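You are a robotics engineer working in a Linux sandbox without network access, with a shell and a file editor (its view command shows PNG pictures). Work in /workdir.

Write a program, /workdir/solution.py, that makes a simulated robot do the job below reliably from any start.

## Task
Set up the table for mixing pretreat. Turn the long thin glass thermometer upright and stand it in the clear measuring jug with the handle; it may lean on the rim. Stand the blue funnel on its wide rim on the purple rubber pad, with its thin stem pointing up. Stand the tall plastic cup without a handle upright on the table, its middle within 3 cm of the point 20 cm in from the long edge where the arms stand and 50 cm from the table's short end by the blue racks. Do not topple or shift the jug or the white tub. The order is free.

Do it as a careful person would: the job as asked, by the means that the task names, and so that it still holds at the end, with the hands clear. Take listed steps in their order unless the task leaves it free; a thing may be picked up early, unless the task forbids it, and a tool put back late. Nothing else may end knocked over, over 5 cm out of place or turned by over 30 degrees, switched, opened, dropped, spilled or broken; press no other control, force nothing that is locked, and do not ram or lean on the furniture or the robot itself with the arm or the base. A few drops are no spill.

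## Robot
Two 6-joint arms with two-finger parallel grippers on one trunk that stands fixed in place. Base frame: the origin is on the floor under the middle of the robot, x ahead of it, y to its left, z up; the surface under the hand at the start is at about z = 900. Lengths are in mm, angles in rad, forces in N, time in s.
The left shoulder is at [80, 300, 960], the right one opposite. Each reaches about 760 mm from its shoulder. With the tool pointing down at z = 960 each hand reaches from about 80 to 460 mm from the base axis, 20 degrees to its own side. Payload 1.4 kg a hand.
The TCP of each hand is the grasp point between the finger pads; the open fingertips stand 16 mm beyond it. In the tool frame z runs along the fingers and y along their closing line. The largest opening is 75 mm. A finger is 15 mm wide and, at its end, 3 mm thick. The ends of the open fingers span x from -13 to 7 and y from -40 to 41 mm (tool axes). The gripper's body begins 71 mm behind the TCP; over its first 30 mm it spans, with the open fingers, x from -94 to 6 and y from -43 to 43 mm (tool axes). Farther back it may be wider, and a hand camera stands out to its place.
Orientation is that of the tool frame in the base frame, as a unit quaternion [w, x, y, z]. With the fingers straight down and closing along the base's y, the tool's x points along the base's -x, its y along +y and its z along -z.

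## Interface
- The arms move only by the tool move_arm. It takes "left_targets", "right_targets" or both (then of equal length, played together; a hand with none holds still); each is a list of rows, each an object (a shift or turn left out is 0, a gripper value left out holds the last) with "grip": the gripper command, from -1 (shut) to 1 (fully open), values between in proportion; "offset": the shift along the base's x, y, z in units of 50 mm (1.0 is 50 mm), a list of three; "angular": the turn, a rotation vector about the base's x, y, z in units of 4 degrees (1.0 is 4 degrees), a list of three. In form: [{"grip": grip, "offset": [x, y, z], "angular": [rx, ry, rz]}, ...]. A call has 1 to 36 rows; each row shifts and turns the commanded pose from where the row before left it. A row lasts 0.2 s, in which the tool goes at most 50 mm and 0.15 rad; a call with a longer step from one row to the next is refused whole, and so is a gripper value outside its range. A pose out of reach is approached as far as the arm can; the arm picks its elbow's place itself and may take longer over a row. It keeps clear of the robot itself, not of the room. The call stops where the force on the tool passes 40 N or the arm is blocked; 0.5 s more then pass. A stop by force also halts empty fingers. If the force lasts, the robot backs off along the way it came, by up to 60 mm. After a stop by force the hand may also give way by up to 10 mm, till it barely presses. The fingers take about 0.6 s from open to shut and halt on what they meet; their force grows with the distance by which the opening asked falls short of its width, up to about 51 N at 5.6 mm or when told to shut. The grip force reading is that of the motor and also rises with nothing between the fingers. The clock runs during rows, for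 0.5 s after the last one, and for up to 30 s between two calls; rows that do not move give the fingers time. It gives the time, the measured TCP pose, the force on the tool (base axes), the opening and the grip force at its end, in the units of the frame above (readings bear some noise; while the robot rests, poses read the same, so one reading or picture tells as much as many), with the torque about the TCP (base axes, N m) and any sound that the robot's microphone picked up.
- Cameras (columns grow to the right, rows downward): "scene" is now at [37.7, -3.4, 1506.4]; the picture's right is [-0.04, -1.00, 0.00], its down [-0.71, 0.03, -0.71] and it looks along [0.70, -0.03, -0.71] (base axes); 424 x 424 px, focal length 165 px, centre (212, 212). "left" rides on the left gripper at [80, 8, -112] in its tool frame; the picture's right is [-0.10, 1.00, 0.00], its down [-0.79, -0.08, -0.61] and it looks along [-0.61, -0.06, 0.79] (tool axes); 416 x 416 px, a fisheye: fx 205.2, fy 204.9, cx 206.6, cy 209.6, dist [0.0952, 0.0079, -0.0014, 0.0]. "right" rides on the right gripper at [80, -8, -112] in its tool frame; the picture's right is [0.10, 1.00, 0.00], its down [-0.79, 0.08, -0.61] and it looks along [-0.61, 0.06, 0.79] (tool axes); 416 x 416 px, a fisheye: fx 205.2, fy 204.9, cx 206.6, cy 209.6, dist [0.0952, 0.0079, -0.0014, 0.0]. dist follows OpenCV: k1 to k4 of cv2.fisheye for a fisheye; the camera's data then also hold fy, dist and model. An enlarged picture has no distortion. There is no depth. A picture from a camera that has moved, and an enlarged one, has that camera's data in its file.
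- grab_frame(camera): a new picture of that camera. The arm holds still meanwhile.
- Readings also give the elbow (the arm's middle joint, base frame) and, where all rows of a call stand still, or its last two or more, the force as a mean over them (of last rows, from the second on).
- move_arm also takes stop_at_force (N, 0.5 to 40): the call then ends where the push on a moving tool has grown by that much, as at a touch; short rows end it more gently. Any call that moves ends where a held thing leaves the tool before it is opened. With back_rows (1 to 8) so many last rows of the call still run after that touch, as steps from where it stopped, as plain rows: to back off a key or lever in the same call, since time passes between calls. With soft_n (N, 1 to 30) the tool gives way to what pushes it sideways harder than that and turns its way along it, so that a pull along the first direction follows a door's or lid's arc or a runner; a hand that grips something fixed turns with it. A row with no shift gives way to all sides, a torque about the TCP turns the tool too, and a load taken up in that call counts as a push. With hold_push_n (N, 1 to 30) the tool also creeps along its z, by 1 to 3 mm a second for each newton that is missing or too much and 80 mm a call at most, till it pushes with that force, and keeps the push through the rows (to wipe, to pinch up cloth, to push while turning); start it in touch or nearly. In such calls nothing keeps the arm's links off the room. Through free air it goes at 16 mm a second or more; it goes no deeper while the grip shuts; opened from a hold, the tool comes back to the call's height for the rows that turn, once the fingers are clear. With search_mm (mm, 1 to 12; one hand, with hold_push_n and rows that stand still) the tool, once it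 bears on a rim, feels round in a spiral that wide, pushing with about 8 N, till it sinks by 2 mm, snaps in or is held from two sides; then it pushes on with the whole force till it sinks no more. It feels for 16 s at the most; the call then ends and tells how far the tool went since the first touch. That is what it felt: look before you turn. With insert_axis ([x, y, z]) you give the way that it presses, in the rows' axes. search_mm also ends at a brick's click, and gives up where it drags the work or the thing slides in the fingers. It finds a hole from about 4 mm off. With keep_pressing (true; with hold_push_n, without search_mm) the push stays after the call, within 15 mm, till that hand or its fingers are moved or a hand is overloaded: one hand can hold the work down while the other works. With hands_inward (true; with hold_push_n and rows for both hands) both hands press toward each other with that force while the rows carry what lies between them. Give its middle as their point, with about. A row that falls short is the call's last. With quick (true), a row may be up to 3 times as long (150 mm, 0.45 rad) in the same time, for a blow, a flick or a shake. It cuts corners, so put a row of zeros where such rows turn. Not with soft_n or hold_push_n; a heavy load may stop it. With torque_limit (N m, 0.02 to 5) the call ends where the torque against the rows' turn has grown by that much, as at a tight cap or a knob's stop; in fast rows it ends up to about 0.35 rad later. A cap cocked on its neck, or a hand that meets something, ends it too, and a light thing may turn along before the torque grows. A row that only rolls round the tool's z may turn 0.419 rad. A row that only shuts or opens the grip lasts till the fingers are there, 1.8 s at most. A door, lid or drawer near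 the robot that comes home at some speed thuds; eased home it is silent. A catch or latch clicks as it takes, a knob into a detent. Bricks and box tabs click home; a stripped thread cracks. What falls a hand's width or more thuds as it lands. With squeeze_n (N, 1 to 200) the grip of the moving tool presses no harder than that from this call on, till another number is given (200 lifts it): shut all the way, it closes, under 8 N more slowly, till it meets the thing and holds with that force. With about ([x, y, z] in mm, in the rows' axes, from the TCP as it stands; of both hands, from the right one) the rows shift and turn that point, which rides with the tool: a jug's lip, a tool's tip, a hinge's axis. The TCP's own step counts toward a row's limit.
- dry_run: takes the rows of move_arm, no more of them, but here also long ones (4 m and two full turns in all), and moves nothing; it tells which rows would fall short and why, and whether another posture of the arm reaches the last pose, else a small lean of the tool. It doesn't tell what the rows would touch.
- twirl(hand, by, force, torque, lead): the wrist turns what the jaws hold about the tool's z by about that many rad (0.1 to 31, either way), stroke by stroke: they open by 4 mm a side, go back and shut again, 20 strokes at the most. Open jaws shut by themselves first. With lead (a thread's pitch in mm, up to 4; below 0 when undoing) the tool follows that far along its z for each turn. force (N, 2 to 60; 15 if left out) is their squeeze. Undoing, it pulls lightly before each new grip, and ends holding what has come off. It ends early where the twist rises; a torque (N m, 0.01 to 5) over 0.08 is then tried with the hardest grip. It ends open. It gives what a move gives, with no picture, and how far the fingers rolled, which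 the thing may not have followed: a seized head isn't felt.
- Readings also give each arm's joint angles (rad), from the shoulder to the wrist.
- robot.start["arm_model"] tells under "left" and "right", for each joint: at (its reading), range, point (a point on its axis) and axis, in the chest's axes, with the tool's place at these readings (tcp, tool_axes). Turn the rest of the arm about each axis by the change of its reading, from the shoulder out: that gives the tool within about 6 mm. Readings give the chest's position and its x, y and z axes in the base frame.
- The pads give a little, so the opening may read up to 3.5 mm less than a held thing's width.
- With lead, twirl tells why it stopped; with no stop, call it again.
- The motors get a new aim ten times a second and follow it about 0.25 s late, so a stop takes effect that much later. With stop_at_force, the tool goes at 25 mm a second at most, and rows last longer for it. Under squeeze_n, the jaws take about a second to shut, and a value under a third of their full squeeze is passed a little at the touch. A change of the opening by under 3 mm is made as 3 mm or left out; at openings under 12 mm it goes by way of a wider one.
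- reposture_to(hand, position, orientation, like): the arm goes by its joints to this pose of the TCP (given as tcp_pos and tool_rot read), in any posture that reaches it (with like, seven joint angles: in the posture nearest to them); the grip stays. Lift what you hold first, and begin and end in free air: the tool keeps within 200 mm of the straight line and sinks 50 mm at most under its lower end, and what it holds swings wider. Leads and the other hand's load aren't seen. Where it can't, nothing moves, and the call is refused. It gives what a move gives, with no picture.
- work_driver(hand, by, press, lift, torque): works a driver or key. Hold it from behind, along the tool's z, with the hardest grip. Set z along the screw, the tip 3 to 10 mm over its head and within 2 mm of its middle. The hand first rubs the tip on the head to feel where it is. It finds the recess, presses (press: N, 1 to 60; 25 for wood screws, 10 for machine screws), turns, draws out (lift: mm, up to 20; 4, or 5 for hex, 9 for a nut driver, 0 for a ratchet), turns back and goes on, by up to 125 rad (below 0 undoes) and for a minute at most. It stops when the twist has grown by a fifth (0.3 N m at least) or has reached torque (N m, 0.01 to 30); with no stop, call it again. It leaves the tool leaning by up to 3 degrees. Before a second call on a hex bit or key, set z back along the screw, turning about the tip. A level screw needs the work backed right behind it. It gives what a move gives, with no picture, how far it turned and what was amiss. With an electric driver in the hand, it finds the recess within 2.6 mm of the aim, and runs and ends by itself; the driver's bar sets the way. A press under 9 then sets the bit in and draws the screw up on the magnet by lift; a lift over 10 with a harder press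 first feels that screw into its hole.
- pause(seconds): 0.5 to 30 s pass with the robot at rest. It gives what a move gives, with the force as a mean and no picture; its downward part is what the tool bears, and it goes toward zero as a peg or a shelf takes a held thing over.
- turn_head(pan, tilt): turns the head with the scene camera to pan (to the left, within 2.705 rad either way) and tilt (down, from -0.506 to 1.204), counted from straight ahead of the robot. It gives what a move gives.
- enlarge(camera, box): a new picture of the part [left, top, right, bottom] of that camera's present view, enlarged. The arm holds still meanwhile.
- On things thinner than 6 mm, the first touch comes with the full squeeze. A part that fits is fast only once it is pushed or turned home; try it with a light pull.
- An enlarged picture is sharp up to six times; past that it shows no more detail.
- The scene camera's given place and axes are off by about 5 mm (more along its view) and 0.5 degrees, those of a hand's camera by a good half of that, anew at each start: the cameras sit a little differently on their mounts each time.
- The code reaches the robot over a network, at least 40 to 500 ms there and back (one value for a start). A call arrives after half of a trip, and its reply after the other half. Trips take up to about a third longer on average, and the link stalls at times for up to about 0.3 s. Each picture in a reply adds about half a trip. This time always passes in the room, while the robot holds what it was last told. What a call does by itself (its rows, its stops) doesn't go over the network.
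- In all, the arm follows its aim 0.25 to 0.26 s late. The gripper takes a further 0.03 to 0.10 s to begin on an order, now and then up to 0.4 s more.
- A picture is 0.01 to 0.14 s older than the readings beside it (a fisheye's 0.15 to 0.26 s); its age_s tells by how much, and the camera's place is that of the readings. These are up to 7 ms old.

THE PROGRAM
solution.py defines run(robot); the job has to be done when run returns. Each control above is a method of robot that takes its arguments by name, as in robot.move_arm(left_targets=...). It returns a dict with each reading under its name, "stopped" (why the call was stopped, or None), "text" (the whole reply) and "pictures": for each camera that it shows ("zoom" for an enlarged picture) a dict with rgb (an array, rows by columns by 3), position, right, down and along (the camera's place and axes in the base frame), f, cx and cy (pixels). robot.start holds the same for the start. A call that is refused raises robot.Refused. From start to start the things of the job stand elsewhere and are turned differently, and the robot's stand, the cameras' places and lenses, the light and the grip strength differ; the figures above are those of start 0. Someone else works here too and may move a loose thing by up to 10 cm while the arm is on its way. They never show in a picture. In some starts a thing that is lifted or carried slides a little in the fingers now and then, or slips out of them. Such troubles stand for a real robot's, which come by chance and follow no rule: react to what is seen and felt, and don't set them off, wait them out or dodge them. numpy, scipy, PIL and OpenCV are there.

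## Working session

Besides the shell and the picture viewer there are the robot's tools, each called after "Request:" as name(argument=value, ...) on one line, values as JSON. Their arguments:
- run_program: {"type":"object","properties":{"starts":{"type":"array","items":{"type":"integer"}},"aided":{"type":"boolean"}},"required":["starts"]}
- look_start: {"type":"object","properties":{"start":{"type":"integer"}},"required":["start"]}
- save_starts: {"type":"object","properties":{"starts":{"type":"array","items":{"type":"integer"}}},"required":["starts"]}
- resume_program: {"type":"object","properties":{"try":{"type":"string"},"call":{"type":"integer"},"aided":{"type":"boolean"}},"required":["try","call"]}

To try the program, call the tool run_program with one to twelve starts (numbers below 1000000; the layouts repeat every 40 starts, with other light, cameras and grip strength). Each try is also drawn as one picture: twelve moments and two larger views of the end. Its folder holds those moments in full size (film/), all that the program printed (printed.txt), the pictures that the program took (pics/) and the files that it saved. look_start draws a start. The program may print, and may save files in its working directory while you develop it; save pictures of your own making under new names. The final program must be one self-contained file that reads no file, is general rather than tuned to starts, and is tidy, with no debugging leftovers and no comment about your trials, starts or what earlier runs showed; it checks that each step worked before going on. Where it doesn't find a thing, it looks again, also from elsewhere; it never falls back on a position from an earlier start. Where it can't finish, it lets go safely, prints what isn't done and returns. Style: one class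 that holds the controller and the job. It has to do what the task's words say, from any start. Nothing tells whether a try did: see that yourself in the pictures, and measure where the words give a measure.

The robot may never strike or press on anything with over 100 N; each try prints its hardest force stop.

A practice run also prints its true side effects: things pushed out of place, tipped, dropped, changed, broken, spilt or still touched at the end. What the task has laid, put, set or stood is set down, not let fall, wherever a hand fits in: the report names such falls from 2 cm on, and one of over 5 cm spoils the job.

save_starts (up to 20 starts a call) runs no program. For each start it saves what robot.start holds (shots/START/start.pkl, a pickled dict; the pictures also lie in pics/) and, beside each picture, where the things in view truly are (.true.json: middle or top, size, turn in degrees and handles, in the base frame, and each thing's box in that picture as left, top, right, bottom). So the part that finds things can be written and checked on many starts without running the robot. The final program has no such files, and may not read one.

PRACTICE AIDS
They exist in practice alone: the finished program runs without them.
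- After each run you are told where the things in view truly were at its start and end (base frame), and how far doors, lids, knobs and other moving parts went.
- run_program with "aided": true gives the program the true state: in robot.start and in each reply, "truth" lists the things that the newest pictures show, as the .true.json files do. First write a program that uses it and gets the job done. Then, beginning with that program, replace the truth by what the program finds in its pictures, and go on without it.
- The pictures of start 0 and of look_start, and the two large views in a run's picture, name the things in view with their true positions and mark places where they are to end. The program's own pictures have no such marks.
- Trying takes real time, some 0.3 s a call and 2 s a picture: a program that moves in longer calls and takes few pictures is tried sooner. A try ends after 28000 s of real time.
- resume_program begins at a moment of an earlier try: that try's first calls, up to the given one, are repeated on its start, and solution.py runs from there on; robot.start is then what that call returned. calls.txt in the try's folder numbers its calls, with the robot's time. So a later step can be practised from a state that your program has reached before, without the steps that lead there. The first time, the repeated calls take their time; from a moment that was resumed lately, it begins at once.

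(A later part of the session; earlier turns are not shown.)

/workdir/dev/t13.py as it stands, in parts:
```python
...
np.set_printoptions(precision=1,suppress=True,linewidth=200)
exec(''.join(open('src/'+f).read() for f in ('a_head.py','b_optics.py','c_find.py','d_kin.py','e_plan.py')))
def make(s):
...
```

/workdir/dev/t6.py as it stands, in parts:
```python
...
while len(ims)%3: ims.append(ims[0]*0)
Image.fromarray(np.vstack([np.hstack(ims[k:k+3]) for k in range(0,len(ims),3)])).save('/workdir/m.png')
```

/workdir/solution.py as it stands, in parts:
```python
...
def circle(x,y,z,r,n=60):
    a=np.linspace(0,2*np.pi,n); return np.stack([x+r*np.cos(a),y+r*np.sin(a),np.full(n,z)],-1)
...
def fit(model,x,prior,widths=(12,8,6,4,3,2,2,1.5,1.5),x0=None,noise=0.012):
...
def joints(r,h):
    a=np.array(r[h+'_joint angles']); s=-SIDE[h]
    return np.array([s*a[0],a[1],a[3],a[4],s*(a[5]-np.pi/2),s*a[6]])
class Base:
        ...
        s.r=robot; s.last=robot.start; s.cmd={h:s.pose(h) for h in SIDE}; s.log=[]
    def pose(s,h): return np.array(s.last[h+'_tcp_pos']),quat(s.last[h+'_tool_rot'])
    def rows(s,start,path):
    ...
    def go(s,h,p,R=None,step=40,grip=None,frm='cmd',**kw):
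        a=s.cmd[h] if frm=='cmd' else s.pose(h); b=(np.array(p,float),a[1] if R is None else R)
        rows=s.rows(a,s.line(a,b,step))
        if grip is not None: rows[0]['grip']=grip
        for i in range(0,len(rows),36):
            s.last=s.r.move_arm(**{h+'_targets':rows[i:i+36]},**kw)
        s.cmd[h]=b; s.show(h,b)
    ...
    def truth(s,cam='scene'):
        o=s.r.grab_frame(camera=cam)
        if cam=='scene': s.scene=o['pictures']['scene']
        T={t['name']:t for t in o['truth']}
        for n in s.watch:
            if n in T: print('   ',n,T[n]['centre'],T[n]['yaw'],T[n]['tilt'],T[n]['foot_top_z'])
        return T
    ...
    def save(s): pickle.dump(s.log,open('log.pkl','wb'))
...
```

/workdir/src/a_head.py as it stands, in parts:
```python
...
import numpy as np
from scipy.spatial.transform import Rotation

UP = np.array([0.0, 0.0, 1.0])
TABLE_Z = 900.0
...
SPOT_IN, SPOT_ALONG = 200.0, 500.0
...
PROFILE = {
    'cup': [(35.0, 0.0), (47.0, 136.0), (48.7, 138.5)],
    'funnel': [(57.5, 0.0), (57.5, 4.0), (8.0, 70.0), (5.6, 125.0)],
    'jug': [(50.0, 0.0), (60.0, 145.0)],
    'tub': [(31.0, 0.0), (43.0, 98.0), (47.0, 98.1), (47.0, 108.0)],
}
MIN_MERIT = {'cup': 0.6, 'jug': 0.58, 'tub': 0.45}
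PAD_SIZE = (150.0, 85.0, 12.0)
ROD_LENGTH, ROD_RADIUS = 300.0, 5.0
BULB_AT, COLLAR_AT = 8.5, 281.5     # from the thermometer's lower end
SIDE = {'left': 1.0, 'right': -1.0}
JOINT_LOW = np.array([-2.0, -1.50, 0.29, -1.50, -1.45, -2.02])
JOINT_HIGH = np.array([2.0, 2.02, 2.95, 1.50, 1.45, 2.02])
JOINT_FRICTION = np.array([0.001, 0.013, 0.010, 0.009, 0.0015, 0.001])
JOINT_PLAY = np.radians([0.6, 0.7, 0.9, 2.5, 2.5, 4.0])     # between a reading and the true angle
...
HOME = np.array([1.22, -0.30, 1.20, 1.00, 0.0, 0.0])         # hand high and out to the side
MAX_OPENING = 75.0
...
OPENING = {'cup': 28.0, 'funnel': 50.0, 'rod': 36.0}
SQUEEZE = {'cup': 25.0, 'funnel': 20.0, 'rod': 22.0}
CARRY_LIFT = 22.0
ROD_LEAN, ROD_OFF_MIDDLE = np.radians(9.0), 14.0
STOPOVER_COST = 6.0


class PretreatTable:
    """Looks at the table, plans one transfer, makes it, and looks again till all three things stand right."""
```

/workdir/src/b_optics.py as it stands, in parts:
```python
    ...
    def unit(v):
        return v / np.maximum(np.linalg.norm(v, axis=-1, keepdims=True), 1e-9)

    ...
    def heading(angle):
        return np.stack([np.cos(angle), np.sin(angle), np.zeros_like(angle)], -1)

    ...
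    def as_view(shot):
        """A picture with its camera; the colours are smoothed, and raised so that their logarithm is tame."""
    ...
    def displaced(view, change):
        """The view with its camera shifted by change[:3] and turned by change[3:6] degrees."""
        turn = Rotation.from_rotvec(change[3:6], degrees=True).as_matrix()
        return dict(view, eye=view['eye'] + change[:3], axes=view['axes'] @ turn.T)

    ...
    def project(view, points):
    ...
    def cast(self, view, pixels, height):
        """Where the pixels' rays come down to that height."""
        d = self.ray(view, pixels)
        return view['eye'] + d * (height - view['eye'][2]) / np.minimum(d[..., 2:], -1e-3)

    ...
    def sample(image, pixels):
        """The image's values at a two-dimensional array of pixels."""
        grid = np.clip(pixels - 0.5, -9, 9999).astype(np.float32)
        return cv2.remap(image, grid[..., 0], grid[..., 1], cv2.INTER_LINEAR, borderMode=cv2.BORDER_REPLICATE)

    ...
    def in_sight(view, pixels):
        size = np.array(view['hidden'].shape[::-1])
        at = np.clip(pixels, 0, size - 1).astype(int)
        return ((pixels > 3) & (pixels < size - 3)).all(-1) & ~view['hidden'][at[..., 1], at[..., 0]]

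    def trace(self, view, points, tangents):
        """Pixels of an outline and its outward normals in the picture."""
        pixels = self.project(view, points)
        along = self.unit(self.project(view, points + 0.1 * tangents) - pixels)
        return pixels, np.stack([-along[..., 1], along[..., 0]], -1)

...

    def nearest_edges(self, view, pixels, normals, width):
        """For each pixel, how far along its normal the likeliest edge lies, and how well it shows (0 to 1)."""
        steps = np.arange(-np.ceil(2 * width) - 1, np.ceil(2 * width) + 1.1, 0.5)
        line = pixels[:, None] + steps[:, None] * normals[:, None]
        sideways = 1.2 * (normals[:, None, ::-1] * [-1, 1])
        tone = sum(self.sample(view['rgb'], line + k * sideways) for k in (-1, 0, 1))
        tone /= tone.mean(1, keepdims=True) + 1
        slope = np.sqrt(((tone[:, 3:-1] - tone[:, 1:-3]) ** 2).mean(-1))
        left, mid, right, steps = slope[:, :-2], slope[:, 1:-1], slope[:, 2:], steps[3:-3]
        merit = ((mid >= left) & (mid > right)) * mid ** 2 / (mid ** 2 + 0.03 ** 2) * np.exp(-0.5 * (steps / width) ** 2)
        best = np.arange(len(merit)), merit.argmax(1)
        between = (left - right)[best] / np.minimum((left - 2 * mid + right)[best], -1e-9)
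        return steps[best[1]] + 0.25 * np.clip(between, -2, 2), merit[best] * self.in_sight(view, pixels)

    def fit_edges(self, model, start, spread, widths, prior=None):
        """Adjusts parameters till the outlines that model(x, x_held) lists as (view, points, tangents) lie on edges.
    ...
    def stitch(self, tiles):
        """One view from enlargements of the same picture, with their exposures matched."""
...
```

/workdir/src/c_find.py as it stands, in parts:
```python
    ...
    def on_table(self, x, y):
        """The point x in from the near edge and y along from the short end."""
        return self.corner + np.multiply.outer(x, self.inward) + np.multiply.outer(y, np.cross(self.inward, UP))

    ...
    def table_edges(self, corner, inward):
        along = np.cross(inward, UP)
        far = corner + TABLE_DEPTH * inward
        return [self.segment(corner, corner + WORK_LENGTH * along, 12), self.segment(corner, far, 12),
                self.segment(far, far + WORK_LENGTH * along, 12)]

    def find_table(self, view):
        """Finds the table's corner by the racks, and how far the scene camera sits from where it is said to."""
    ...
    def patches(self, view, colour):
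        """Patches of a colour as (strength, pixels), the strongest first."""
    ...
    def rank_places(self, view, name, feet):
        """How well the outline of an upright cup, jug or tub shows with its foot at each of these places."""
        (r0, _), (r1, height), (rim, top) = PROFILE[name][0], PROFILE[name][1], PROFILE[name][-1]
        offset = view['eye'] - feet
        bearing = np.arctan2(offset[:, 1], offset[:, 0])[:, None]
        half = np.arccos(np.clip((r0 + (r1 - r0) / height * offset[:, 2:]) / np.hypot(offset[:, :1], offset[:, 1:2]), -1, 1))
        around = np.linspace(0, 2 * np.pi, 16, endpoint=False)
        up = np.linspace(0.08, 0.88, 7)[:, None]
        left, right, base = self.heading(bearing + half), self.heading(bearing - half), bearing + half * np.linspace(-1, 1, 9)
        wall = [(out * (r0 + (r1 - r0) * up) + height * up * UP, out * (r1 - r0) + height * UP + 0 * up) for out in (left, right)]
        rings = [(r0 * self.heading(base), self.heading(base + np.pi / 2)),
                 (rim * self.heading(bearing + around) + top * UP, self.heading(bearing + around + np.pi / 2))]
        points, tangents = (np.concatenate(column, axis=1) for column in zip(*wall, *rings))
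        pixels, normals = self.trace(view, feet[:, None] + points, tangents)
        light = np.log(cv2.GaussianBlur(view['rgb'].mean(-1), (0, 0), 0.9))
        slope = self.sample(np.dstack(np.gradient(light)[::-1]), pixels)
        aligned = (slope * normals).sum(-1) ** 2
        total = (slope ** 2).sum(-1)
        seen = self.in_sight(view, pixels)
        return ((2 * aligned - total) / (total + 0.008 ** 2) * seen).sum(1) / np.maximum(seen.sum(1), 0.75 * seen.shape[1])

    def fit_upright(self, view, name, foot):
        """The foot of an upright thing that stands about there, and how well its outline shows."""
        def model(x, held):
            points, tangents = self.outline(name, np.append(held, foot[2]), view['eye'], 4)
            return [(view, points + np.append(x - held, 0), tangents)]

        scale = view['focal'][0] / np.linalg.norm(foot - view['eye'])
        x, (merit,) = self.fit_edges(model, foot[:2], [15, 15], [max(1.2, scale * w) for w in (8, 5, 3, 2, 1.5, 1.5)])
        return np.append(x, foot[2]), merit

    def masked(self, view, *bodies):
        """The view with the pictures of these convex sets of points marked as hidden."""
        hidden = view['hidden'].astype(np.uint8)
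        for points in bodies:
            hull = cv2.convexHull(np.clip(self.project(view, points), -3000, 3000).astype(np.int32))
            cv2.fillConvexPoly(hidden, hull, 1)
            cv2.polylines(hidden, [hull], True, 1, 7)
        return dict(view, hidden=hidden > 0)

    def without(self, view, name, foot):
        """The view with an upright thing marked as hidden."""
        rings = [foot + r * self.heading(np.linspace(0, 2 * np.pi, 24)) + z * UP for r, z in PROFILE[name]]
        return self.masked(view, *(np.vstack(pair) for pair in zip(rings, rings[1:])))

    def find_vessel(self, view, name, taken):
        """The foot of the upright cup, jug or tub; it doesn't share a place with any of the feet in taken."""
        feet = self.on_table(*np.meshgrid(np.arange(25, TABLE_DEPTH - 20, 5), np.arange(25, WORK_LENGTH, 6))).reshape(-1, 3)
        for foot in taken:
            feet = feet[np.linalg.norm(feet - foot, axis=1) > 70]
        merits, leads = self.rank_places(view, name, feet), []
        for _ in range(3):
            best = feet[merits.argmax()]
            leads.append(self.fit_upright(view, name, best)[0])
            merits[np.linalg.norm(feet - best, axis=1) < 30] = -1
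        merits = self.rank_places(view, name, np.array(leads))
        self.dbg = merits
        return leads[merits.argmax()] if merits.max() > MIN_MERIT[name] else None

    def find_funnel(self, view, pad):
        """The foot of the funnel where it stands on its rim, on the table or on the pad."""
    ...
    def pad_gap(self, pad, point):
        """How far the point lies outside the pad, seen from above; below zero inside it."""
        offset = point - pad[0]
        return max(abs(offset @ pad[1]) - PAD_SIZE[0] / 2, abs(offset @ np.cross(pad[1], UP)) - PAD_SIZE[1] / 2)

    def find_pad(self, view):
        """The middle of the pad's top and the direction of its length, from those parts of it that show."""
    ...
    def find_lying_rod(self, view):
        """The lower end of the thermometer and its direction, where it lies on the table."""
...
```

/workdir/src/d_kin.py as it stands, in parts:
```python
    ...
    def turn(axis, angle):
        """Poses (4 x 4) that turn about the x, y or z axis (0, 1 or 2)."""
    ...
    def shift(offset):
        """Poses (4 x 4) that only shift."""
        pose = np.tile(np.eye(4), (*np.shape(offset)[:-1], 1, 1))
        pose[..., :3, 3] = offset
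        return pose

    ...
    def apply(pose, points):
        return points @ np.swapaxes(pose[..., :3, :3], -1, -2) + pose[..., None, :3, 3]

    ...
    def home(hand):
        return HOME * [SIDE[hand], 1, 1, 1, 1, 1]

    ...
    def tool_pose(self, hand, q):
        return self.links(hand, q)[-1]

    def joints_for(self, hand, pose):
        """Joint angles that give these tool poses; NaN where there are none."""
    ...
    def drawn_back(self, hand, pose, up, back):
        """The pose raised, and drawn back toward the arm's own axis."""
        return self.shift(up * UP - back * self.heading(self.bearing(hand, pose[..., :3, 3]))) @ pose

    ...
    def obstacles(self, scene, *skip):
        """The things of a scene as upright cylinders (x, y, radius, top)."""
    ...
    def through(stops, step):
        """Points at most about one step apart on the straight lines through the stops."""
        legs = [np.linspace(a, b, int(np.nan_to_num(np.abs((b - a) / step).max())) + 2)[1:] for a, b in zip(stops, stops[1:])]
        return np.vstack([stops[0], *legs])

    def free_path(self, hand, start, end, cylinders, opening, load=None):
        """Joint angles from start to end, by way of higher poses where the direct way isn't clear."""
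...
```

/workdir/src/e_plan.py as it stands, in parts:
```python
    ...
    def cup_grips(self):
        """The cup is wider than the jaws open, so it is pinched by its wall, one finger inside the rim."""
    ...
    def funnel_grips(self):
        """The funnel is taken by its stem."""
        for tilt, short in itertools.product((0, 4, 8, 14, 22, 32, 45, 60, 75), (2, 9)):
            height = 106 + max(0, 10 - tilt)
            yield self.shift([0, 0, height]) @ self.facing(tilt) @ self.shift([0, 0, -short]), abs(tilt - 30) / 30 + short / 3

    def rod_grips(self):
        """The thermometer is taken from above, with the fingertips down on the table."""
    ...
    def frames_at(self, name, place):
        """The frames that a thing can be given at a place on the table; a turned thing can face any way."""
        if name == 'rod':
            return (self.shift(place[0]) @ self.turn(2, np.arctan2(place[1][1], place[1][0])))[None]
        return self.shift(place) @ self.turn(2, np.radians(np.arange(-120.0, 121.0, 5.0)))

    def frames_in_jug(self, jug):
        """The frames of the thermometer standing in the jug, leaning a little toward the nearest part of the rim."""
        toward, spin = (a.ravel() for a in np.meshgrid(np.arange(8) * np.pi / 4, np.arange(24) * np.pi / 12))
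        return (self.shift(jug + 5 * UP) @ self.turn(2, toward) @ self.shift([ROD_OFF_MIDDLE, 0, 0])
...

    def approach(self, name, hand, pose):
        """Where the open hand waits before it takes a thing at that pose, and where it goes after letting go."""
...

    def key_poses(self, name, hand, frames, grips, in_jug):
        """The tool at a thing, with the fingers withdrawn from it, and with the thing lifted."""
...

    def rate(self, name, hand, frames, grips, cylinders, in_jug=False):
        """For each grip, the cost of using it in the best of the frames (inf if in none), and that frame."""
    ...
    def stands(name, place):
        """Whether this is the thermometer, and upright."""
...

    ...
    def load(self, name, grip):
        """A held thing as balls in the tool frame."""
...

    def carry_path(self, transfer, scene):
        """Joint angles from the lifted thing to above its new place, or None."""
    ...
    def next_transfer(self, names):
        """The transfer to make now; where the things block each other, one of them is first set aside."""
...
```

```bash
cd /workdir/src; python3 - <<'E'
p='a_head.py'; s=open(p).read()
s=s.replace("from scipy.spatial","from scipy.optimize import least_squares\nfrom scipy.spatial")
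s=s.replace("STOPOVER_COST = 6.0\n","""STOPOVER_COST = 6.0
MAX_TRANSFERS = 16

TASKS = {'cup': 'the cup does not stand on its spot', 'funnel': 'the funnel does not stand on the pad',
         'rod': 'the thermometer does not stand in the jug'}
""")
s+='''    class Trouble(Exception):
        """A step didn't work out."""

    def __init__(self, robot):
        self.robot = robot
        self.reading = robot.start
        self.aim = {hand: self.read_pose(hand) for hand in SIDE}    # the commanded poses
        self.play = {hand: np.zeros(6) for hand in SIDE}            # true joint angles less their readings
        self.head_error = np.zeros(6)
        self.lens = self.corner = self.inward = None
        self.scene = {}
        self.grips, self.grip_costs = {}, {}
        for name, grips in (('cup', self.cup_grips()), ('funnel', self.funnel_grips()), ('rod', self.rod_grips())):
            self.grips[name], self.grip_costs[name] = (np.array(column) for column in zip(*grips))
        self.mistrust = {(name, hand): np.zeros(len(grips)) for name, grips in self.grips.items() for hand in SIDE}

'''
open(p,'w').write(s)
p='c_find.py'; s=open(p).read()
a=s.index("        pixels, normals = self.trace(view, feet[:, None] + points, tangents)"); b=s.index("    def fit_upright")
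s=s[:a]+"        return self.support(view, feet[:, None] + points, tangents, 0.9)\n\n"+s[b:]
s=s.replace("        self.dbg = merits\n","")
s+='''    def find_standing_rod(self, view, jug):
        """The lower end of the thermometer and its direction, where it stands in the jug."""
        bulbs = [self.cast(view, pixels.mean(0), TABLE_Z + 13) for _, pixels in self.patches(view, 'red')]
        collars = [self.ray(view, pixels.mean(0)) for _, pixels in self.patches(view, 'yellow')]
        for bulb, ray in itertools.product([b for b in bulbs if np.hypot(*(b - jug)[:2]) < 54], collars):
            nearest = (bulb - view['eye']) @ ray
            spare = (COLLAR_AT - BULB_AT) ** 2 - np.sum((view['eye'] + nearest * ray - bulb) ** 2)
            for side in (-1, 1) if spare > 0 else ():
                way = self.unit(view['eye'] + (nearest + side * np.sqrt(spare)) * ray - bulb)
                if way[2] > 0.75 and np.hypot(*(bulb + way * 132 / way[2] - jug)[:2]) < 68:
                    return bulb - BULB_AT * way, way
        return None

    def fit_marks(self, view, marks, spread, doubt):
        """Adjusts parameters till bulb and collar, which marks(x) gives, are where the picture shows them.

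        Looks up to about doubt mm from where they are expected. Returns the parameters and the colours that were seen.
        """
        x, seen = np.zeros(len(spread)), {}
        for k, colour in enumerate(('red', 'yellow')):
            expected = marks(x)[k]
            scale = view['focal'][0] / np.linalg.norm(expected - view['eye'])
            spots = [(strength / scale ** 2, pixels.mean(0)) for strength, pixels in self.patches(view, colour)
                     if len(pixels) < 700 * scale ** 2]
            weights = [strength * np.exp(-2 * np.sum((at - self.project(view, expected)) ** 2) / (scale * doubt) ** 2)
                       for strength, at in spots]
            if spots and max(weights) > 1:
                seen[colour] = k, spots[np.argmax(weights)][1], scale

        def misfit(x):
            pixels = self.project(view, marks(x * spread))
            return np.concatenate([x] + [(pixels[k] - at) / (1.5 * scale) for k, at, scale in seen.values()])

        return least_squares(misfit, x).x * spread, list(seen)

'''
open(p,'w').write(s)
p='b_optics.py'; s=open(p).read()
s=s.replace("    def nearest_edges",'''    def support(self, view, points, tangents, blur):
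        """How well each of many outlines runs along edges of the picture (up to 1)."""
        pixels, normals = self.trace(view, points, tangents)
        light = np.log(cv2.GaussianBlur(view['rgb'].mean(-1), (0, 0), blur))
        slope = self.sample(np.dstack(np.gradient(light)[::-1]), pixels)
        aligned, total = (slope * normals).sum(-1) ** 2, (slope ** 2).sum(-1)
        seen = self.in_sight(view, pixels)
        merit = ((2 * aligned - total) / (total + (0.007 / blur) ** 2) * seen).sum(1)
        return merit / np.maximum(seen.sum(1), 0.75 * seen.sum(1).max() + 1)

    def nearest_edges''')
open(p,'w').write(s)
E
cat > f_move.py <<'E'
    # ------------------------------------------------------------------ moving

    def read_pose(self, hand):
        w, x, y, z = self.reading[hand + '_tool_rot']
        pose = self.shift(self.reading[hand + '_tcp_pos'])
        pose[:3, :3] = Rotation.from_quat([x, y, z, w]).as_matrix()
        return pose

    def read_joints(self, hand):
        a, mirror = self.reading[hand + '_joint angles'], -SIDE[hand]
        return np.array([mirror * a[0], a[1], a[3], a[4], mirror * (a[5] - np.pi / 2), mirror * a[6]])

    def true_joints(self, hand):
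        return self.read_joints(hand) + self.play[hand]

    def true_pose(self, hand):
        return self.tool_pose(hand, self.true_joints(hand))

    @staticmethod
    def steps(poses):
        """The shifts and the turns (rotation vectors) from each pose to the next."""
        turns = Rotation.from_matrix(poses[1:, :3, :3] @ np.swapaxes(poses[:-1, :3, :3], 1, 2))
        return np.diff(poses[:, :3, 3], axis=0), turns.as_rotvec()

    def between(self, a, b, share):
        """The pose that lies this share of the way from a to b."""
        (offset,), (twist,) = self.steps(np.array([a, b]))
        pose = self.shift(a[:3, 3] + share * offset)
        pose[:3, :3] = Rotation.from_rotvec(share * twist).as_matrix() @ a[:3, :3]
        return pose

    def send(self, hand, rows, **options):
        self.reading = self.robot.move_arm(**{hand + '_targets': rows}, **options)
        if self.reading['stopped'] or 'out of reach' in self.reading['text']:
            self.aim[hand] = self.read_pose(hand)
            raise self.Trouble(f"the {hand} arm stopped: {self.reading['stopped'] or 'out of reach'}")

    def command(self, hand, poses, pace):
        """Leads the commanded pose through these poses, with a soft start and end, at that share of the top speed."""
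        poses = np.array([self.aim[hand], *poses])
        offsets, twists = self.steps(poses)
        lengths = np.maximum(np.linalg.norm(offsets, axis=1) / 50, np.linalg.norm(twists, axis=1) / 0.15) + 1e-9
        marks = np.append(0, lengths.cumsum())
        count = int(1.35 * marks[-1] / pace) + 1
        times = np.linspace(0, 1, count + 1)
        at = np.interp(marks[-1] * (times - 0.33 * np.sin(2 * np.pi * times) / (2 * np.pi)), marks, np.arange(len(poses)))
        legs = np.minimum(at.astype(int), len(poses) - 2)
        stops = np.array([self.between(poses[k], poses[k + 1], t - k) for k, t in zip(legs, at)])
        rows = [{'offset': (offset / 50).tolist(), 'angular': (np.degrees(twist) / 4).tolist()}
                for offset, twist in zip(*self.steps(stops))]
        self.aim[hand] = poses[-1]
        for first in range(0, count, 36):
            self.send(hand, rows[first:first + 36])

    def follow(self, hand, path, pace):
        """Moves along a path of true joint angles, leading the joints by a part of what friction holds them back."""
        if path is None:
            raise self.Trouble(f'no clear way for the {hand} arm')
        lead, aims = np.zeros(6), []
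        for before, q in zip(path, path[1:]):
            lead = np.clip(lead + q - before, -0.6 * JOINT_FRICTION, 0.6 * JOINT_FRICTION)
            aims.append(np.clip(q - self.play[hand] + lead, JOINT_LOW - 0.02, JOINT_HIGH + 0.02))
        self.command(hand, self.tool_pose(hand, np.array(aims)), pace)

    def reachable(self, hand, pose):
        return not np.isnan(self.joints_for(hand, pose)[0])

    def slide(self, hand, pose, pace=0.25):
        """Moves the tool straight to a true pose nearby."""
        if not self.reachable(hand, pose):
            raise self.Trouble(f'a pose is beyond the {hand} arm')
        start = self.true_pose(hand)
        path = self.joints_for(hand, np.array([self.between(start, pose, share) for share in np.linspace(0.1, 1, 10)]))
        self.follow(hand, np.vstack([self.true_joints(hand), path[~np.isnan(path[:, 0])]]), pace)

    def settle(self, hand, pose, tolerance=2.0, tries=4):
        """Moves to a true pose nearby, and nudges each joint that friction leaves short of it."""
        self.slide(hand, pose)
        wanted = self.joints_for(hand, pose)
        for _ in range(tries):
            if np.linalg.norm((self.true_pose(hand) - pose)[:3, 3]) < tolerance:
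                break
            short = wanted - self.true_joints(hand)
            aim = np.nan_to_num(self.joints_for(hand, self.aim[hand]) - self.read_joints(hand))
            way = np.sign(short) * (np.abs(short) > 0.0012)
            lead = np.where(way != 0, short + way * np.maximum(aim * way, 0.6 * JOINT_FRICTION), aim)
            aims = np.clip(self.read_joints(hand) + lead, JOINT_LOW - 0.02, JOINT_HIGH + 0.02)
            self.command(hand, [self.tool_pose(hand, aims)], 0.25)

    def travel(self, hand, q, opening, *skip):
        """Moves the empty hand to these joint angles, round whatever is in the way."""
        cylinders = self.obstacles(self.scene, *skip)
        self.follow(hand, self.free_path(hand, self.true_joints(hand), q, cylinders, opening), 0.9)

    def open_to(self, hand, opening):
        self.send(hand, [{'grip': 2 * opening / MAX_OPENING - 1}, {}], squeeze_n=200)

    def shut(self, hand, force):
        self.send(hand, [{'grip': -1}] + [{}] * 6, squeeze_n=force)

    def width(self, hand):
        return self.reading[hand + '_width']

    def fix_aim(self, hand):
        """Commands the pose that the hand is at outright, so that the commanded pose is known again."""
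        pose = self.tool_pose(hand, self.read_joints(hand))
        x, y, z, w = Rotation.from_matrix(pose[:3, :3]).as_quat()
        self.reading = self.robot.reposture_to(hand=hand, position=pose[:3, 3].tolist(), orientation=[w, x, y, z])
        self.aim[hand] = pose

    def wake(self):
        """Raises both hands clear of the table, swings them out of the scene camera's view and aims the head."""
        for hand in SIDE:
            pose = self.read_pose(hand)
            if pose[2, 3] < 1000:
                self.command(hand, [self.drawn_back(hand, pose, 1010 - pose[2, 3], 0)], 0.9)
            start = self.read_joints(hand)
            self.follow(hand, self.through([start, np.append(start[0], HOME[1:]), self.home(hand)], 0.04), 0.9)
            self.fix_aim(hand)
        self.reading = self.robot.turn_head(pan=0.0, tilt=0.81)
        self.lens = self.as_view(self.robot.grab_frame(camera='scene')['pictures']['scene'])

E
cat > g_look.py <<'E'
    # ------------------------------------------------------------------ looking

    def enlarged(self, middle, size):
        """A square of the scene camera's picture, enlarged."""
        width = self.lens['hidden'].shape[0]
        size = int(np.clip(size, 72, width))
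        left, top = (int(np.clip(m - size / 2, 0, width - size)) for m in middle)
        return self.as_view(self.robot.enlarge(camera='scene', box=[left, top, left + size, top + size])['pictures']['zoom'])

    def close_up(self, points):
        """The scene camera's view of these points."""
        pixels = self.project(self.displaced(self.lens, self.head_error), points)
        return self.displaced(self.enlarged((pixels.min(0) + pixels.max(0)) / 2, np.ptp(pixels, axis=0).max() + 16), self.head_error)

    def overview(self, rows):
        """The scene camera's view of the whole work area, put together from that many rows of enlargements."""
        focal, centre = self.lens['focal'][0], self.lens['centre']
        size, span = 0.87 * focal / rows ** 0.8, min(2.4 * focal, 2 * centre[0])
        columns = sorted(np.linspace(-1, 1, int(span / size + 1.15)) * (span - size) / 2, key=abs)
        return self.stitch([self.enlarged(centre + [u, v], size)
                            for v in np.linspace(-1, 1, rows) * (0.87 * focal - size) / 2 for u in columns])

    def hand_view(self, hand):
        """The hand camera's view, placed by the readings, with the gripper marked as hidden."""
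        self.reading = self.robot.grab_frame(camera=hand)
        half = self.width(hand) / 2
        tip = [(7, 0, 16), (-6, 0, 16), (7, 3, 16), (7, 0, -8), (7, 6, -8), (-20, 0, -8), (-20, 6, -8)]
        root = tip[3:] + [(7, 2, -70), (7, 25, -45), (7, 25, -75), (-94, 2, -62), (-94, 25, -62)]
        parts = [(np.array(part) + [0, half, 0]) * [1, side, 1] for part in (tip, root) for side in (1, -1)]
        parts.append(np.array([(x, y, z) for x, z in ((8, -58), (-20, -160), (40, -160)) for y in np.linspace(-62, 62, 5)]))
        view = self.as_view(self.reading['pictures'][hand])
        return self.masked(view, *(self.apply(self.read_pose(hand), part) for part in parts))

    def as_read(self, hand, play):
        """What takes true points to where the readings would put them, if the joints have that play."""
        q = self.read_joints(hand)
        return self.tool_pose(hand, q) @ np.linalg.inv(self.tool_pose(hand, q + play))

    def moved(self, pose, points, tangents):
        return self.apply(pose, points), tangents @ np.swapaxes(pose[..., :3, :3], -1, -2)

    def best_fit(self, view, outlines, starts, model, spread, prior):
        """Fits a model from those few of many starts whose outlines the picture supports best."""
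        merits, fits = self.support(view, *outlines, 1.8), []
        for _ in range(3):
            start = starts[merits.argmax()]
            merits[np.abs((starts - start) / spread).max(1) < 0.6] = -1
            fits.append(self.fit_edges(model, start, spread, (6, 4, 3, 2, 1.5, 1.2, 1.2), prior))
        return max(fits, key=lambda fit: fit[1][0] + 0.1 * sum(fit[1][1:]) - 0.003 * np.sum(((fit[0] - prior) / spread) ** 2))

    def sight_upright(self, hand, name):
        """From the hand camera's view of the cup or funnel: the play of the joints and the thing's foot, or None."""
        view, foot = self.hand_view(hand), self.scene[name]
        edges = [self.moved(np.eye(4), *edge) for edge in self.table_edges(self.corner, self.inward)[1:]]

        def outline(x):
            eye = self.apply(np.linalg.inv(self.as_read(hand, x[:6])), view['eye'][None])[0]
            return self.outline(name, foot + np.append(x[6:], 0), eye, 3)

        def model(x, held):
            back, (points, tangents) = self.as_read(hand, x[:6]), outline(held)
            parts = [(points + np.append(x[6:] - held[6:], 0), tangents), *((p[::2], t[::2]) for p, t in edges)]
            return [(view, *self.moved(back, *part)) for part in parts]

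        prior = np.append(self.play[hand], [0, 0])
        wrist = np.radians(list(itertools.product(np.arange(-8, 8.1, 1), np.arange(-8, 8.1, 1), np.arange(-9, 9.1, 3))))
        starts = prior + np.pad(wrist, ((0, 0), (3, 2)))
        x, merits = self.best_fit(view, self.moved(self.as_read(hand, starts[:, :6]), *outline(prior)), starts, model,
                                  np.append(JOINT_PLAY, [5, 5]), prior)
        return (x[:6], foot + np.append(x[6:], 0)) if merits[0] > SIGHT_MERIT[name] else None

    def sight_rod(self, hand):
        """From the hand camera's view of bulb and collar: the play of the joints and the thermometer's place, or None."""
        view, (end, way) = self.hand_view(hand), self.scene['rod']

        def marks(x):
            return self.apply(self.as_read(hand, self.play[hand] + x[:6]), end + np.append(x[6:], 0) + np.outer([BULB_AT, COLLAR_AT], way))

        x, seen = self.fit_marks(view, marks, np.append(JOINT_PLAY, [4, 4]), 30)
        return (self.play[hand] + x[:6], (end + np.append(x[6:], 0), way)) if seen else None

    def sight_held(self, hand, name, grip):
        """The grip in which the hand camera sees the cup or funnel, or None if it doesn't see it in the hand."""
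        view, tool = self.hand_view(hand), self.read_pose(hand)

        def frame(x):
            swing = self.shift(x[..., :3]) @ self.turn(1, x[..., 3]) @ self.turn(0, x[..., 4])
            return tool @ np.linalg.inv(grip) @ self.shift(grip[:3, 3]) @ swing @ self.shift(-grip[:3, 3])

        def outline(x):
            return self.outline(name, np.zeros(3), self.apply(np.linalg.inv(frame(x)), view['eye'][None])[0], 3)

        def model(x, held):
            return [(view, *self.moved(frame(x), *outline(held)))]

        starts = np.array(list(itertools.product((-10, -5, 0, 5, 10), (0,), np.arange(-28, 7, 3), np.arange(-0.3, 0.31, 0.05),
                                                 (-0.08, 0, 0.08))), float)
        x, merits = self.best_fit(view, self.moved(frame(starts), *outline(np.zeros(5))), starts, model,
                                  np.array([8, 4, 10, 0.15, 0.08]), np.zeros(5))
        seen = np.linalg.inv(frame(x)) @ tool
        tip = self.apply(seen, np.array([[6.5, 0, 16.0]]))[0]
        return seen if merits[0] > SIGHT_MERIT[name] and tip[2] < PROFILE[name][-1][1] + 4 else None

    def sight_rod_over_jug(self, hand, grip):
        """Looks at the held thermometer and the jug with the scene camera; the grip that it is seen in."""
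        tool, jug = self.true_pose(hand), self.scene['jug']

        def frame(x):
            swing = self.shift(x[:3]) @ self.turn(1, x[3]) @ self.turn(2, x[4])
            return tool @ np.linalg.inv(grip) @ self.shift([grip[0, 3], 0, 0]) @ swing @ self.shift([-grip[0, 3], 0, 0])

        def marks(x):
            return self.apply(frame(x), np.outer([BULB_AT, COLLAR_AT], [1, 0, 0]))

        ring = jug + 65 * self.heading(np.arange(8) * np.pi / 4)
        view = self.close_up(np.vstack([marks(np.zeros(5)), ring, ring + 145 * UP]))
        foot = self.fit_upright(view, 'jug', jug)[0]
        if self.rank_places(view, 'jug', foot[None])[0] < 0.45:
            raise self.Trouble('the jug is not where it was')
        self.scene['jug'] = foot
        x, seen = self.fit_marks(view, marks, np.array([10, 5, 5, 0.12, 0.12]), 55)
        if 'red' not in seen:
            raise self.Trouble("the thermometer's bulb doesn't show over the jug")
        return np.linalg.inv(frame(x)) @ tool

    def take_stock(self, view):
        """The things that show in a view."""
        found = {'pad': self.find_pad(view), 'rod': self.find_lying_rod(view)}
        found['funnel'] = self.find_funnel(view, found['pad'] or self.scene.get('pad'))
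        feet = []
        for name in ('funnel', 'cup', 'jug', 'tub'):
            if name != 'funnel':
                found[name] = self.find_vessel(view, name, feet)
            if found[name] is not None:
                feet.append(found[name])
                view = self.without(view, name, found[name])
        return {name: place for name, place in found.items() if place is not None}

    def survey(self):
        """Looks at the whole table, and more closely for what doesn't show at first."""
        found = {}
        for rows in (1, 2):
            view = self.overview(rows)
            if self.corner is None and not self.find_table(view):
                continue
            found = {**self.take_stock(self.displaced(view, self.head_error)), **found}
            found = {**{name: self.scene[name] for name in ('pad', 'jug', 'tub') if name in self.scene}, **found}
            if 'rod' not in found and 'jug' in found:
                ring = found['jug'] + 120 * self.heading(np.arange(8) * np.pi / 4)
                rod = self.find_standing_rod(self.close_up(np.vstack([ring, ring + ROD_LENGTH * UP])), found['jug'])
                found.update({'rod': rod} if rod else {})
            if len(found) == 6:
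                break
        self.scene = found

    def is_done(self, name):
        place = self.scene.get(name)
        if place is None:
            return False
        if name == 'cup':
            return np.linalg.norm(place - self.on_table(SPOT_IN, SPOT_ALONG)) < 21
        if name == 'funnel':
            return 'pad' in self.scene and self.pad_gap(self.scene['pad'], place) < -24
        return self.stands(name, place)

E
cat > h_job.py <<'E'
    # ------------------------------------------------------------------ the job

    def regrip_frame(self, transfer, place, in_jug=False):
        """The best frame for the transfer's grip at a place, as things stand now."""
        name, hand = transfer['name'], transfer['hand']
        frames = self.frames_in_jug(place[0]) if in_jug else self.frames_at(name, place)
        costs, frames = self.rate(name, hand, frames, transfer['grip'][None], self.obstacles(self.scene, name), in_jug)
        if not np.isfinite(costs[0]):
            raise self.Trouble(f'the {hand} hand has no room for its grip')
        return frames[0]

    def line_up(self, transfer):
        """Brings the open hand before the thing, guided by its camera; the pose in which to shut it."""
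        name, hand, grip = transfer['name'], transfer['hand'], transfer['grip']
        self.open_to(hand, OPENING[name])
        waiting = self.approach(name, hand, transfer['from'] @ grip)
        lookouts = [self.drawn_back(hand, waiting, up, back) for up, back in ((35, 35), (30, 50), (25, 70), (10, 20), (0, 0))]
        self.travel(hand, self.joints_for(hand, next(pose for pose in lookouts if self.reachable(hand, pose))), OPENING[name], name)
        for look in range(5):
            expected = self.true_pose(hand)
            sight = self.sight_rod(hand) if name == 'rod' else self.sight_upright(hand, name)
            if sight is None:
                raise self.Trouble(f'the {hand} hand does not see the {name} where it was')
            self.play[hand], self.scene[name] = sight
            if name == 'rod':
                transfer['from'] = self.frames_at(name, self.scene[name])[0]
            transfer['from'][:3, 3] = self.scene[name][0] if name == 'rod' else self.scene[name]
            waiting = self.approach(name, hand, transfer['from'] @ grip)
            if look > 0 and np.linalg.norm((self.true_pose(hand) - waiting)[:3, 3]) < 6:
                return transfer['from'] @ grip
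            if not all(self.reachable(hand, pose) for pose in self.key_poses(name, hand, transfer['from'], grip, False)):
                transfer['from'] = self.regrip_frame(transfer, self.scene[name])
                waiting = self.approach(name, hand, transfer['from'] @ grip)
            self.settle(hand, waiting, 3.0, 2)
        raise self.Trouble(f'the {hand} hand cannot line up with the {name}')

    def touch_table(self, hand, pose):
        """Lowers the tool over a pose till the fingertips bear lightly on the table."""
        for depth in (6, 12, 18, 24):
            before = self.true_pose(hand)[2, 3]
            self.slide(hand, self.shift(-depth * UP) @ pose, 0.1)
            height = self.true_pose(hand)[2, 3]
            if height > pose[2, 3] - depth + 5 and before - height < 1.5:
                return
        raise self.Trouble("the fingers don't find the table")

    def pick(self, transfer):
        """Takes the thing and lifts it a little."""
        name, hand = transfer['name'], transfer['hand']
        pose = self.line_up(transfer)
        if name == 'rod':
            self.settle(hand, self.shift(12 * UP) @ pose, 2.5, 2)
            self.touch_table(hand, pose)
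        else:
            self.settle(hand, pose, 1.5)
        self.shut(hand, SQUEEZE[name])
        transfer['held'] = True
        transfer['taken at'] = self.true_pose(hand)
        self.settle(hand, self.drawn_back(hand, pose, CARRY_LIFT, 10), 5.0, 2)
        self.check_hold(transfer)

    def check_hold(self, transfer):
        """Makes sure that the thing is in the hand, and notes how it sits there."""
        name, hand = transfer['name'], transfer['hand']
        seen = transfer['grip'] if name == 'rod' else self.sight_held(hand, name, transfer['grip'])
        if (seen is None and name == 'cup') or (name != 'cup' and self.width(hand) < 3):
            transfer['held'] = False
            raise self.Trouble(f'the {name} is not in the hand')
        transfer['seen grip'] = transfer['grip'] if seen is None else seen

    def carry(self, transfer):
        """Takes the lifted thing to above its new place."""
        name, hand = transfer['name'], transfer['hand']
        in_jug = self.stands(name, transfer['place'])
        if not all(self.reachable(hand, pose) for pose in self.key_poses(name, hand, transfer['to'], transfer['grip'], in_jug)):
            transfer['to'] = self.regrip_frame(transfer, transfer['place'], in_jug)
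        path = self.carry_path(transfer, self.scene)
        self.follow(hand, path, 0.6)
        transfer['way back'] = path[::-1]
        self.check_hold(transfer)

    def set_down(self, transfer):
        """Lowers the thing onto the table or the pad, and lets go."""
        name, hand = transfer['name'], transfer['hand']
        pose = transfer['to'] @ transfer['seen grip']
        if not all(self.reachable(hand, self.shift(up * UP) @ pose) for up in (-2, 8)):
            pose[:3, :3] = (transfer['to'] @ transfer['grip'])[:3, :3]
        self.settle(hand, self.shift(8 * UP) @ pose, 3.0, 2)
        if name == 'rod':
            self.slide(hand, self.shift(-5 * UP) @ pose, 0.1)
        else:
            self.settle(hand, self.shift(-1.5 * UP) @ pose, 2.5, 2)
        self.let_go(transfer)

    def let_go(self, transfer):
        """Opens the hand and draws it off the thing."""
        name, hand = transfer['name'], transfer['hand']
        self.open_to(hand, OPENING[name])
        transfer['held'] = False
        pose = self.true_pose(hand)
        ways = [self.drawn_back(hand, self.approach(name, hand, pose), 0, back) for back in (0, 6, 12, 24)]
        self.settle(hand, next((way for way in ways if self.reachable(hand, way)), ways[0]), 6.0, 2)

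    def stand_in_jug(self, transfer):
        """Lowers the thermometer into the jug under the scene camera's eye, and lets it lean on the rim."""
        hand, grip, frame = transfer['hand'], transfer['grip'], transfer['to'].copy()
        outward = ROD_OFF_MIDDLE * self.unit(frame[:3, 0] * [1, 1, 0])

        def pose_for(height, share):
            frame[:3, 3] = self.scene['jug'] + (5 + height) * UP + share * outward
            pose = frame @ grip
            if not self.reachable(hand, pose):
                pose = self.true_pose(hand)
                pose = self.shift(frame[:3, 3] - (pose @ np.linalg.inv(grip))[:3, 3]) @ pose
            return pose

        for height, share in ((168, 0.0), (40, 0.5)):
            if height < 100:
                self.slide(hand, pose_for(height, share))
                transfer['way back'] = np.vstack([self.true_joints(hand), transfer['way back']])
            for _ in range(4):
                grip = self.sight_rod_over_jug(hand, grip)
                pose = pose_for(height, share)
                error = (self.true_pose(hand) @ np.linalg.inv(grip) - frame)[:3]
                if np.hypot(*error[:2, 3]) < 7 and np.linalg.norm(error[:, 0]) < 0.05:
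                    break
                self.settle(hand, pose, 3.0, 2)
            else:
                if np.hypot(*error[:2, 3]) > 20:
                    raise self.Trouble('the thermometer does not come over the middle of the jug')
        self.settle(hand, pose_for(10, 1.0), 3.0, 2)
        self.settle(hand, pose_for(-1, 1.0), 3.0, 1)
        self.open_to(hand, 24)
        transfer['held'] = False
        self.open_to(hand, MAX_OPENING)
        ways = [self.true_pose(hand) @ self.shift([0, 0, -back]) for back in (100, 85, 65, 45)]
        self.slide(hand, next((way for way in ways if self.reachable(hand, way)), ways[0]), 0.4)

    def put_back(self, transfer):
        """Returns a thing that is still in the hand to where it was taken."""
        hand = transfer['hand']
        if 'way back' in transfer:
            self.follow(hand, self.through([self.true_joints(hand), *transfer['way back']], 0.04), 0.6)
        self.settle(hand, transfer['taken at'], 3.0, 2)
        self.let_go(transfer)

    def go_home(self, hand):
        """Takes the empty hand up and out of the way."""
        path = self.free_path(hand, self.true_joints(hand), self.home(hand), self.obstacles(self.scene), self.width(hand))
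        if path is None:
            q = self.true_joints(hand)
            back = self.joints_for(hand, self.drawn_back(hand, self.true_pose(hand), 50, 50))
            path = self.through([q, q if np.isnan(back[0]) else back, np.append(q[0], HOME[1:]), self.home(hand)], 0.04)
        self.follow(hand, path, 0.9)

    def recover(self, transfer):
        """After trouble: sets down what is still held, frees the fingers and takes the hand home."""
        name, hand = transfer['name'], transfer['hand']
        steps = [lambda: self.put_back(transfer) if transfer.get('held') and (name == 'cup' or self.width(hand) > 3) else None,
                 lambda: self.open_to(hand, max(OPENING[name], self.width(hand))),
                 lambda: self.slide(hand, self.approach(name, hand, self.true_pose(hand))),
                 lambda: self.go_home(hand), lambda: self.fix_aim(hand)]
        for step in steps:
            try:
                step()
            except (self.Trouble, self.robot.Refused) as trouble:
                print(f'While backing out: {trouble}')

    def make(self, transfer):
        """Takes one thing to its new place; after trouble, that grip is trusted less."""
        name, hand = transfer['name'], transfer['hand']
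        try:
            self.pick(transfer)
            self.carry(transfer)
            if self.stands(name, transfer['place']):
                self.stand_in_jug(transfer)
            else:
                self.set_down(transfer)
            self.scene[name] = transfer['place']
            self.go_home(hand)
        except (self.Trouble, self.robot.Refused) as trouble:
            print(f'Moving the {name}: {trouble}')
            self.mistrust[name, hand][transfer['number']] += 1.5
            self.recover(transfer)

    def run(self):
        self.wake()
        self.survey()
        for _ in range(MAX_TRANSFERS):
            names = tuple(name for name in TASKS if name in self.scene and not self.is_done(name))
            transfer = self.next_transfer(names)
            if transfer is None:
                break
            self.make(transfer)
            self.survey()
        undone = [text for name, text in TASKS.items() if not self.is_done(name)]
        print('Not done: ' + '; '.join(undone) if undone else 'The table is set.')


def run(robot):
    PretreatTable(robot).run()
E
sed -i "s/^PAD_SIZE =/SIGHT_MERIT = {'cup': 0.3, 'funnel': 0.45}\nPAD_SIZE =/" a_head.py
cat > ../dev/trace.py <<'E'


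import pickle, time as _time
np.set_printoptions(precision=1, suppress=True, linewidth=200)
_LOG = []; _VIEWS = []
def log(*a): _LOG.append(' '.join(str(x) for x in a))
class Spy:
    def __init__(s, r): s._r = r; s.n = 0; s.truth = {}
    def __getattr__(s, k):
        v = getattr(s._r, k)
        if k in ('start', 'Refused'): return v
        def f(**kw):
            s.n += 1; o = v(**kw)
            if o.get('truth'): s.truth.update({t['name']: t for t in o['truth']})
            return o
        return f
NAMES = {'cup': 'plastic cup', 'funnel': 'funnel', 'rod': 'lab thermometer', 'jug': 'measuring jug', 'pad': 'rubber pad'}
class Traced(PretreatTable):
    def tr(s, n):
        t = s.robot.truth.get(NAMES[n]); return '' if t is None else 'TRUE %s y%s t%s z%s' % (t['centre'], t.get('yaw'), t.get('tilt'), t.get('foot_top_z'))
    def L(s, *a): log('#%d %.0fs' % (s.robot.n, s.reading['clock']), *a)
    def survey(s):
        super().survey(); s.L('SURVEY', {k: (v if isinstance(v, np.ndarray) else np.hstack([v[0], 100 * v[1]])).round().astype(int).tolist() for k, v in s.scene.items()}, [n for n in TASKS if s.is_done(n)])
    def make(s, t):
        g = t['grip']; s.L('MAKE', t['name'], t['hand'], 'cost %.1f tilt %.0f' % (t['cost'], np.degrees(np.arcsin(-g[2, 2]))), g[:3, 3], 'to', np.hstack(t['place'])); super().make(t)
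    def best_fit(s, view, outlines, starts, model, spread, prior):
        x, m = super().best_fit(view, outlines, starts, model, spread, prior); s.fit = x, m
        _VIEWS.append((s.robot.n, (view['rgb'] - 12).clip(0, 255).astype(np.uint8), view['hidden'], np.vstack([s.project(v, p) for v, p, _ in model(x, x)]))); return x, m
    def fit_marks(s, view, marks, spread, doubt):
        x, m = super().fit_marks(view, marks, spread, doubt); s.fit = x, m
        _VIEWS.append((s.robot.n, (view['rgb'] - 12).clip(0, 255).astype(np.uint8), view['hidden'], s.project(view, np.vstack([marks(x), marks(0 * x)])))); return x, m
    def sight_upright(s, h, n):
        a = s.true_pose(h); r = super().sight_upright(h, n); x, m = s.fit
        s.L('  sight', np.degrees(x[:6]), x[6:], np.array(m) * 100, 'tcp moves', (s.tool_pose(h, s.read_joints(h) + x[:6]) - a)[:3, 3], s.tr(n)); return r
    def sight_rod(s, h):
        a = s.true_pose(h); r = super().sight_rod(h); x, m = s.fit
        s.L('  sight', np.degrees(x[:6] + s.play[h]), x[6:], m, 'tcp moves', (s.tool_pose(h, s.true_joints(h) + x[:6]) - a)[:3, 3], s.tr('rod')); return r
    def sight_held(s, h, n, g):
        r = super().sight_held(h, n, g); x, m = s.fit; s.L('  held', x[:3], np.degrees(x[3:]), np.array(m) * 100, r is not None, 'w', s.width(h), s.tr(n)); return r
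    def sight_rod_over_jug(s, h, g):
        r = super().sight_rod_over_jug(h, g); x, m = s.fit; f = s.true_pose(h) @ np.linalg.inv(r)
        s.L('  jug', x[:3], np.degrees(x[3:]), m, 'end-jug', f[:3, 3] - s.scene['jug'], 'way', f[:3, 0] * 100, 'mid', f[:3, 3] + 150 * f[:3, 0], s.tr('rod')); return r
    def settle(s, h, p, *a):
        n = s.robot.n; super().settle(h, p, *a); s.L('    settle', p[:3, 3], 'err', (s.true_pose(h) - p)[:3, 3], 'calls', s.robot.n - n, 'F', s.reading[h + '_contact_force'])
    def touch_table(s, h, p):
        n = s.robot.n; super().touch_table(h, p); s.L('    touch', p[:3, 3], 'err', (s.true_pose(h) - p)[:3, 3], 'calls', s.robot.n - n, 'F', s.reading[h + '_contact_force'])
    def shut(s, h, f):
        super().shut(h, f); s.L('  shut w', s.width(h), s.reading[h + '_gripper_force'])
    def recover(s, t):
        s.L('RECOVER', s.reading['stopped']); super().recover(t)
def print(*a, _p=print):
    log('PRINT', *a); _p(*a)
def run(robot, job=None):
    try: (job or Traced.run)(Traced(Spy(robot)))
    finally:
        open('log.txt', 'w').write('\n'.join(_LOG) + '\n'); pickle.dump(_VIEWS, open('views.pkl', 'wb'))
E
cat > ../dev/build.sh <<'E'
cd /workdir; cat src/a_head.py src/b_optics.py src/c_find.py src/d_kin.py src/e_plan.py src/f_move.py src/g_look.py src/h_job.py > dev/job.py; cat dev/job.py "$@" > solution.py; python3 -m py_compile solution.py
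E
cat > ../dev/views.py <<'E'
import sys,pickle,cv2,numpy as np
from PIL import Image
V=pickle.load(open(sys.argv[1]+'/views.pkl','rb')); want=[int(a) for a in sys.argv[2:]]; out=[]
for n,im,hid,px in V:
    if want and n not in want: continue
    im=cv2.resize(im,(424,424)) if 0 else np.pad(im,((0,424-im.shape[0]),(0,424-im.shape[1]),(0,0))).copy()
    cs,_=cv2.findContours(hid.astype(np.uint8),cv2.RETR_LIST,cv2.CHAIN_APPROX_SIMPLE); cv2.drawContours(im,cs,-1,(0,160,0),1)
    for i,u in enumerate(px):
        if np.abs(u).max()<1000:
            if len(px)<6: cv2.circle(im,(int(u[0]),int(u[1])),7,(255,0,0) if i<2 else (0,0,255),1)
            elif i%2==0: cv2.circle(im,(int(u[0]),int(u[1])),1,(255,0,0),-1)
    cv2.putText(im,str(n),(4,16),0,0.6,(255,0,255),2); out.append(im)
k=min(4,len(out))
while len(out)%k: out.append(out[0]*0)
Image.fromarray(np.vstack([np.hstack(out[i:i+k]) for i in range(0,len(out),k)])).save('/workdir/m.png')
E
sh ../dev/build.sh dev/trace.py
```

```text
(no output)
```

Request:
run_program(starts=[0], aided=true)

```text
start 0: the program crashed; ended at 27 s after 12 calls; force stops 0; side effects: none; picture: runs/013_start0/film.png
truly, at the start (base frame, mm): lab thermometer middle [449.0, -94.0, 905.0], turned -45.0 degrees; measuring jug middle [621.0, -336.0, 972.0], turned -3.0 degrees; funnel middle [686.0, -15.0, 962.0], turned -116.0 degrees; rubber pad middle [500.0, 301.0, 906.0], turned 146.0 degrees; plastic cup middle [677.0, 376.0, 970.0], turned -126.0 degrees; white table far end top [680.0, -20.0, 900.0], turned 0.0 degrees; white ink tub middle [963.0, 170.0, 954.0], turned -148.0 degrees; sleeve hoop middle [427.0, -604.0, 989.0], turned -16.0 degrees; sleeve hoop middle [443.0, -610.0, 974.0], turned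 0.0 degrees; bar clamp middle [322.0, -804.0, 791.0], turned 0.0 degrees; sleeve platen middle [473.0, -809.0, 941.0], turned 0.0 degrees
truly, at the end (base frame, mm): lab thermometer middle [449.0, -94.0, 905.0], turned -45.0 degrees; measuring jug middle [621.0, -336.0, 972.0], turned -3.0 degrees; funnel middle [686.0, -15.0, 962.0], turned -116.0 degrees; rubber pad middle [500.0, 301.0, 906.0], turned 146.0 degrees; plastic cup middle [677.0, 376.0, 970.0], turned -126.0 degrees; white table far end top [680.0, -20.0, 900.0], turned 0.0 degrees; white ink tub middle [963.0, 170.0, 954.0], turned -148.0 degrees; sleeve hoop middle [427.0, -604.0, 989.0], turned -16.0 degrees; bar clamp middle [322.0, -804.0, 791.0], turned 0.0 degrees; sleeve hoop middle [443.0, -610.0, 974.0], turned 0.0 degrees; lid middle [963.0, 170.0, 1006.0], turned -148.0 degrees
Traceback (most recent call last):
  File "solution.py", line 1381, in run
    try: (job or Traced.run)(Traced(Spy(robot)))
         ~~~~~~~~~~~~~~~~~~~^^^^^^^^^^^^^^^^^^^^
  File "solution.py", line 1320, in run
    self.make(transfer)
    ~~~~~~~~~^^^^^^^^^^
  File "solution.py", line 1352, in make
    g = t['grip']; s.L('MAKE', t['name'], t['hand'], 'cost %.1f tilt %.0f' % (t['cost'], np.degrees(np.arcsin(-g[2, 2]))), g[:3, 3], 'to', np.hstack(t['place'])); super().make(t)
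                                                                                                                                                                   ~~~~~~~~~~~~^^^
  File "solution.py", line 1299, in make
    self.pick(transfer)
    ~~~~~~~~~^^^^^^^^^^
  File "solution.py", line 1176, in pick
    pose = self.line_up(transfer)
  File "solution.py", line 1147, in line_up
    sight = self.sight_rod(hand) if name == 'rod' else self.sight_upright(hand, name)
                                                       ~~~~~~~~~~~~~~~~~~^^^^^^^^^^^^
  File "solution.py", line 1360, in sight_upright
    a = s.true_pose(h); r = super().sight_upright(h, n); x, m = s.fit
                            ~~~~~~~~~~~~~~~~~~~~~^^^^^^
  File "solution.py", line 1014, in sight_upright
    view, foot = self.hand_view(hand), self.scene[name]
                 ~~~~~~~~~~~~~~^^^^^^
  File "solution.py", line 987, in hand_view
    half = self.width(hand) / 2
           ~~~~~~~~~~^^^^^^
  File "solution.py", line 941, in width
    return self.reading[hand + '_width']
           ~~~~~~~~~~~~^^^^^^^^^^^^^^^^^
KeyError: 'left_width'
```

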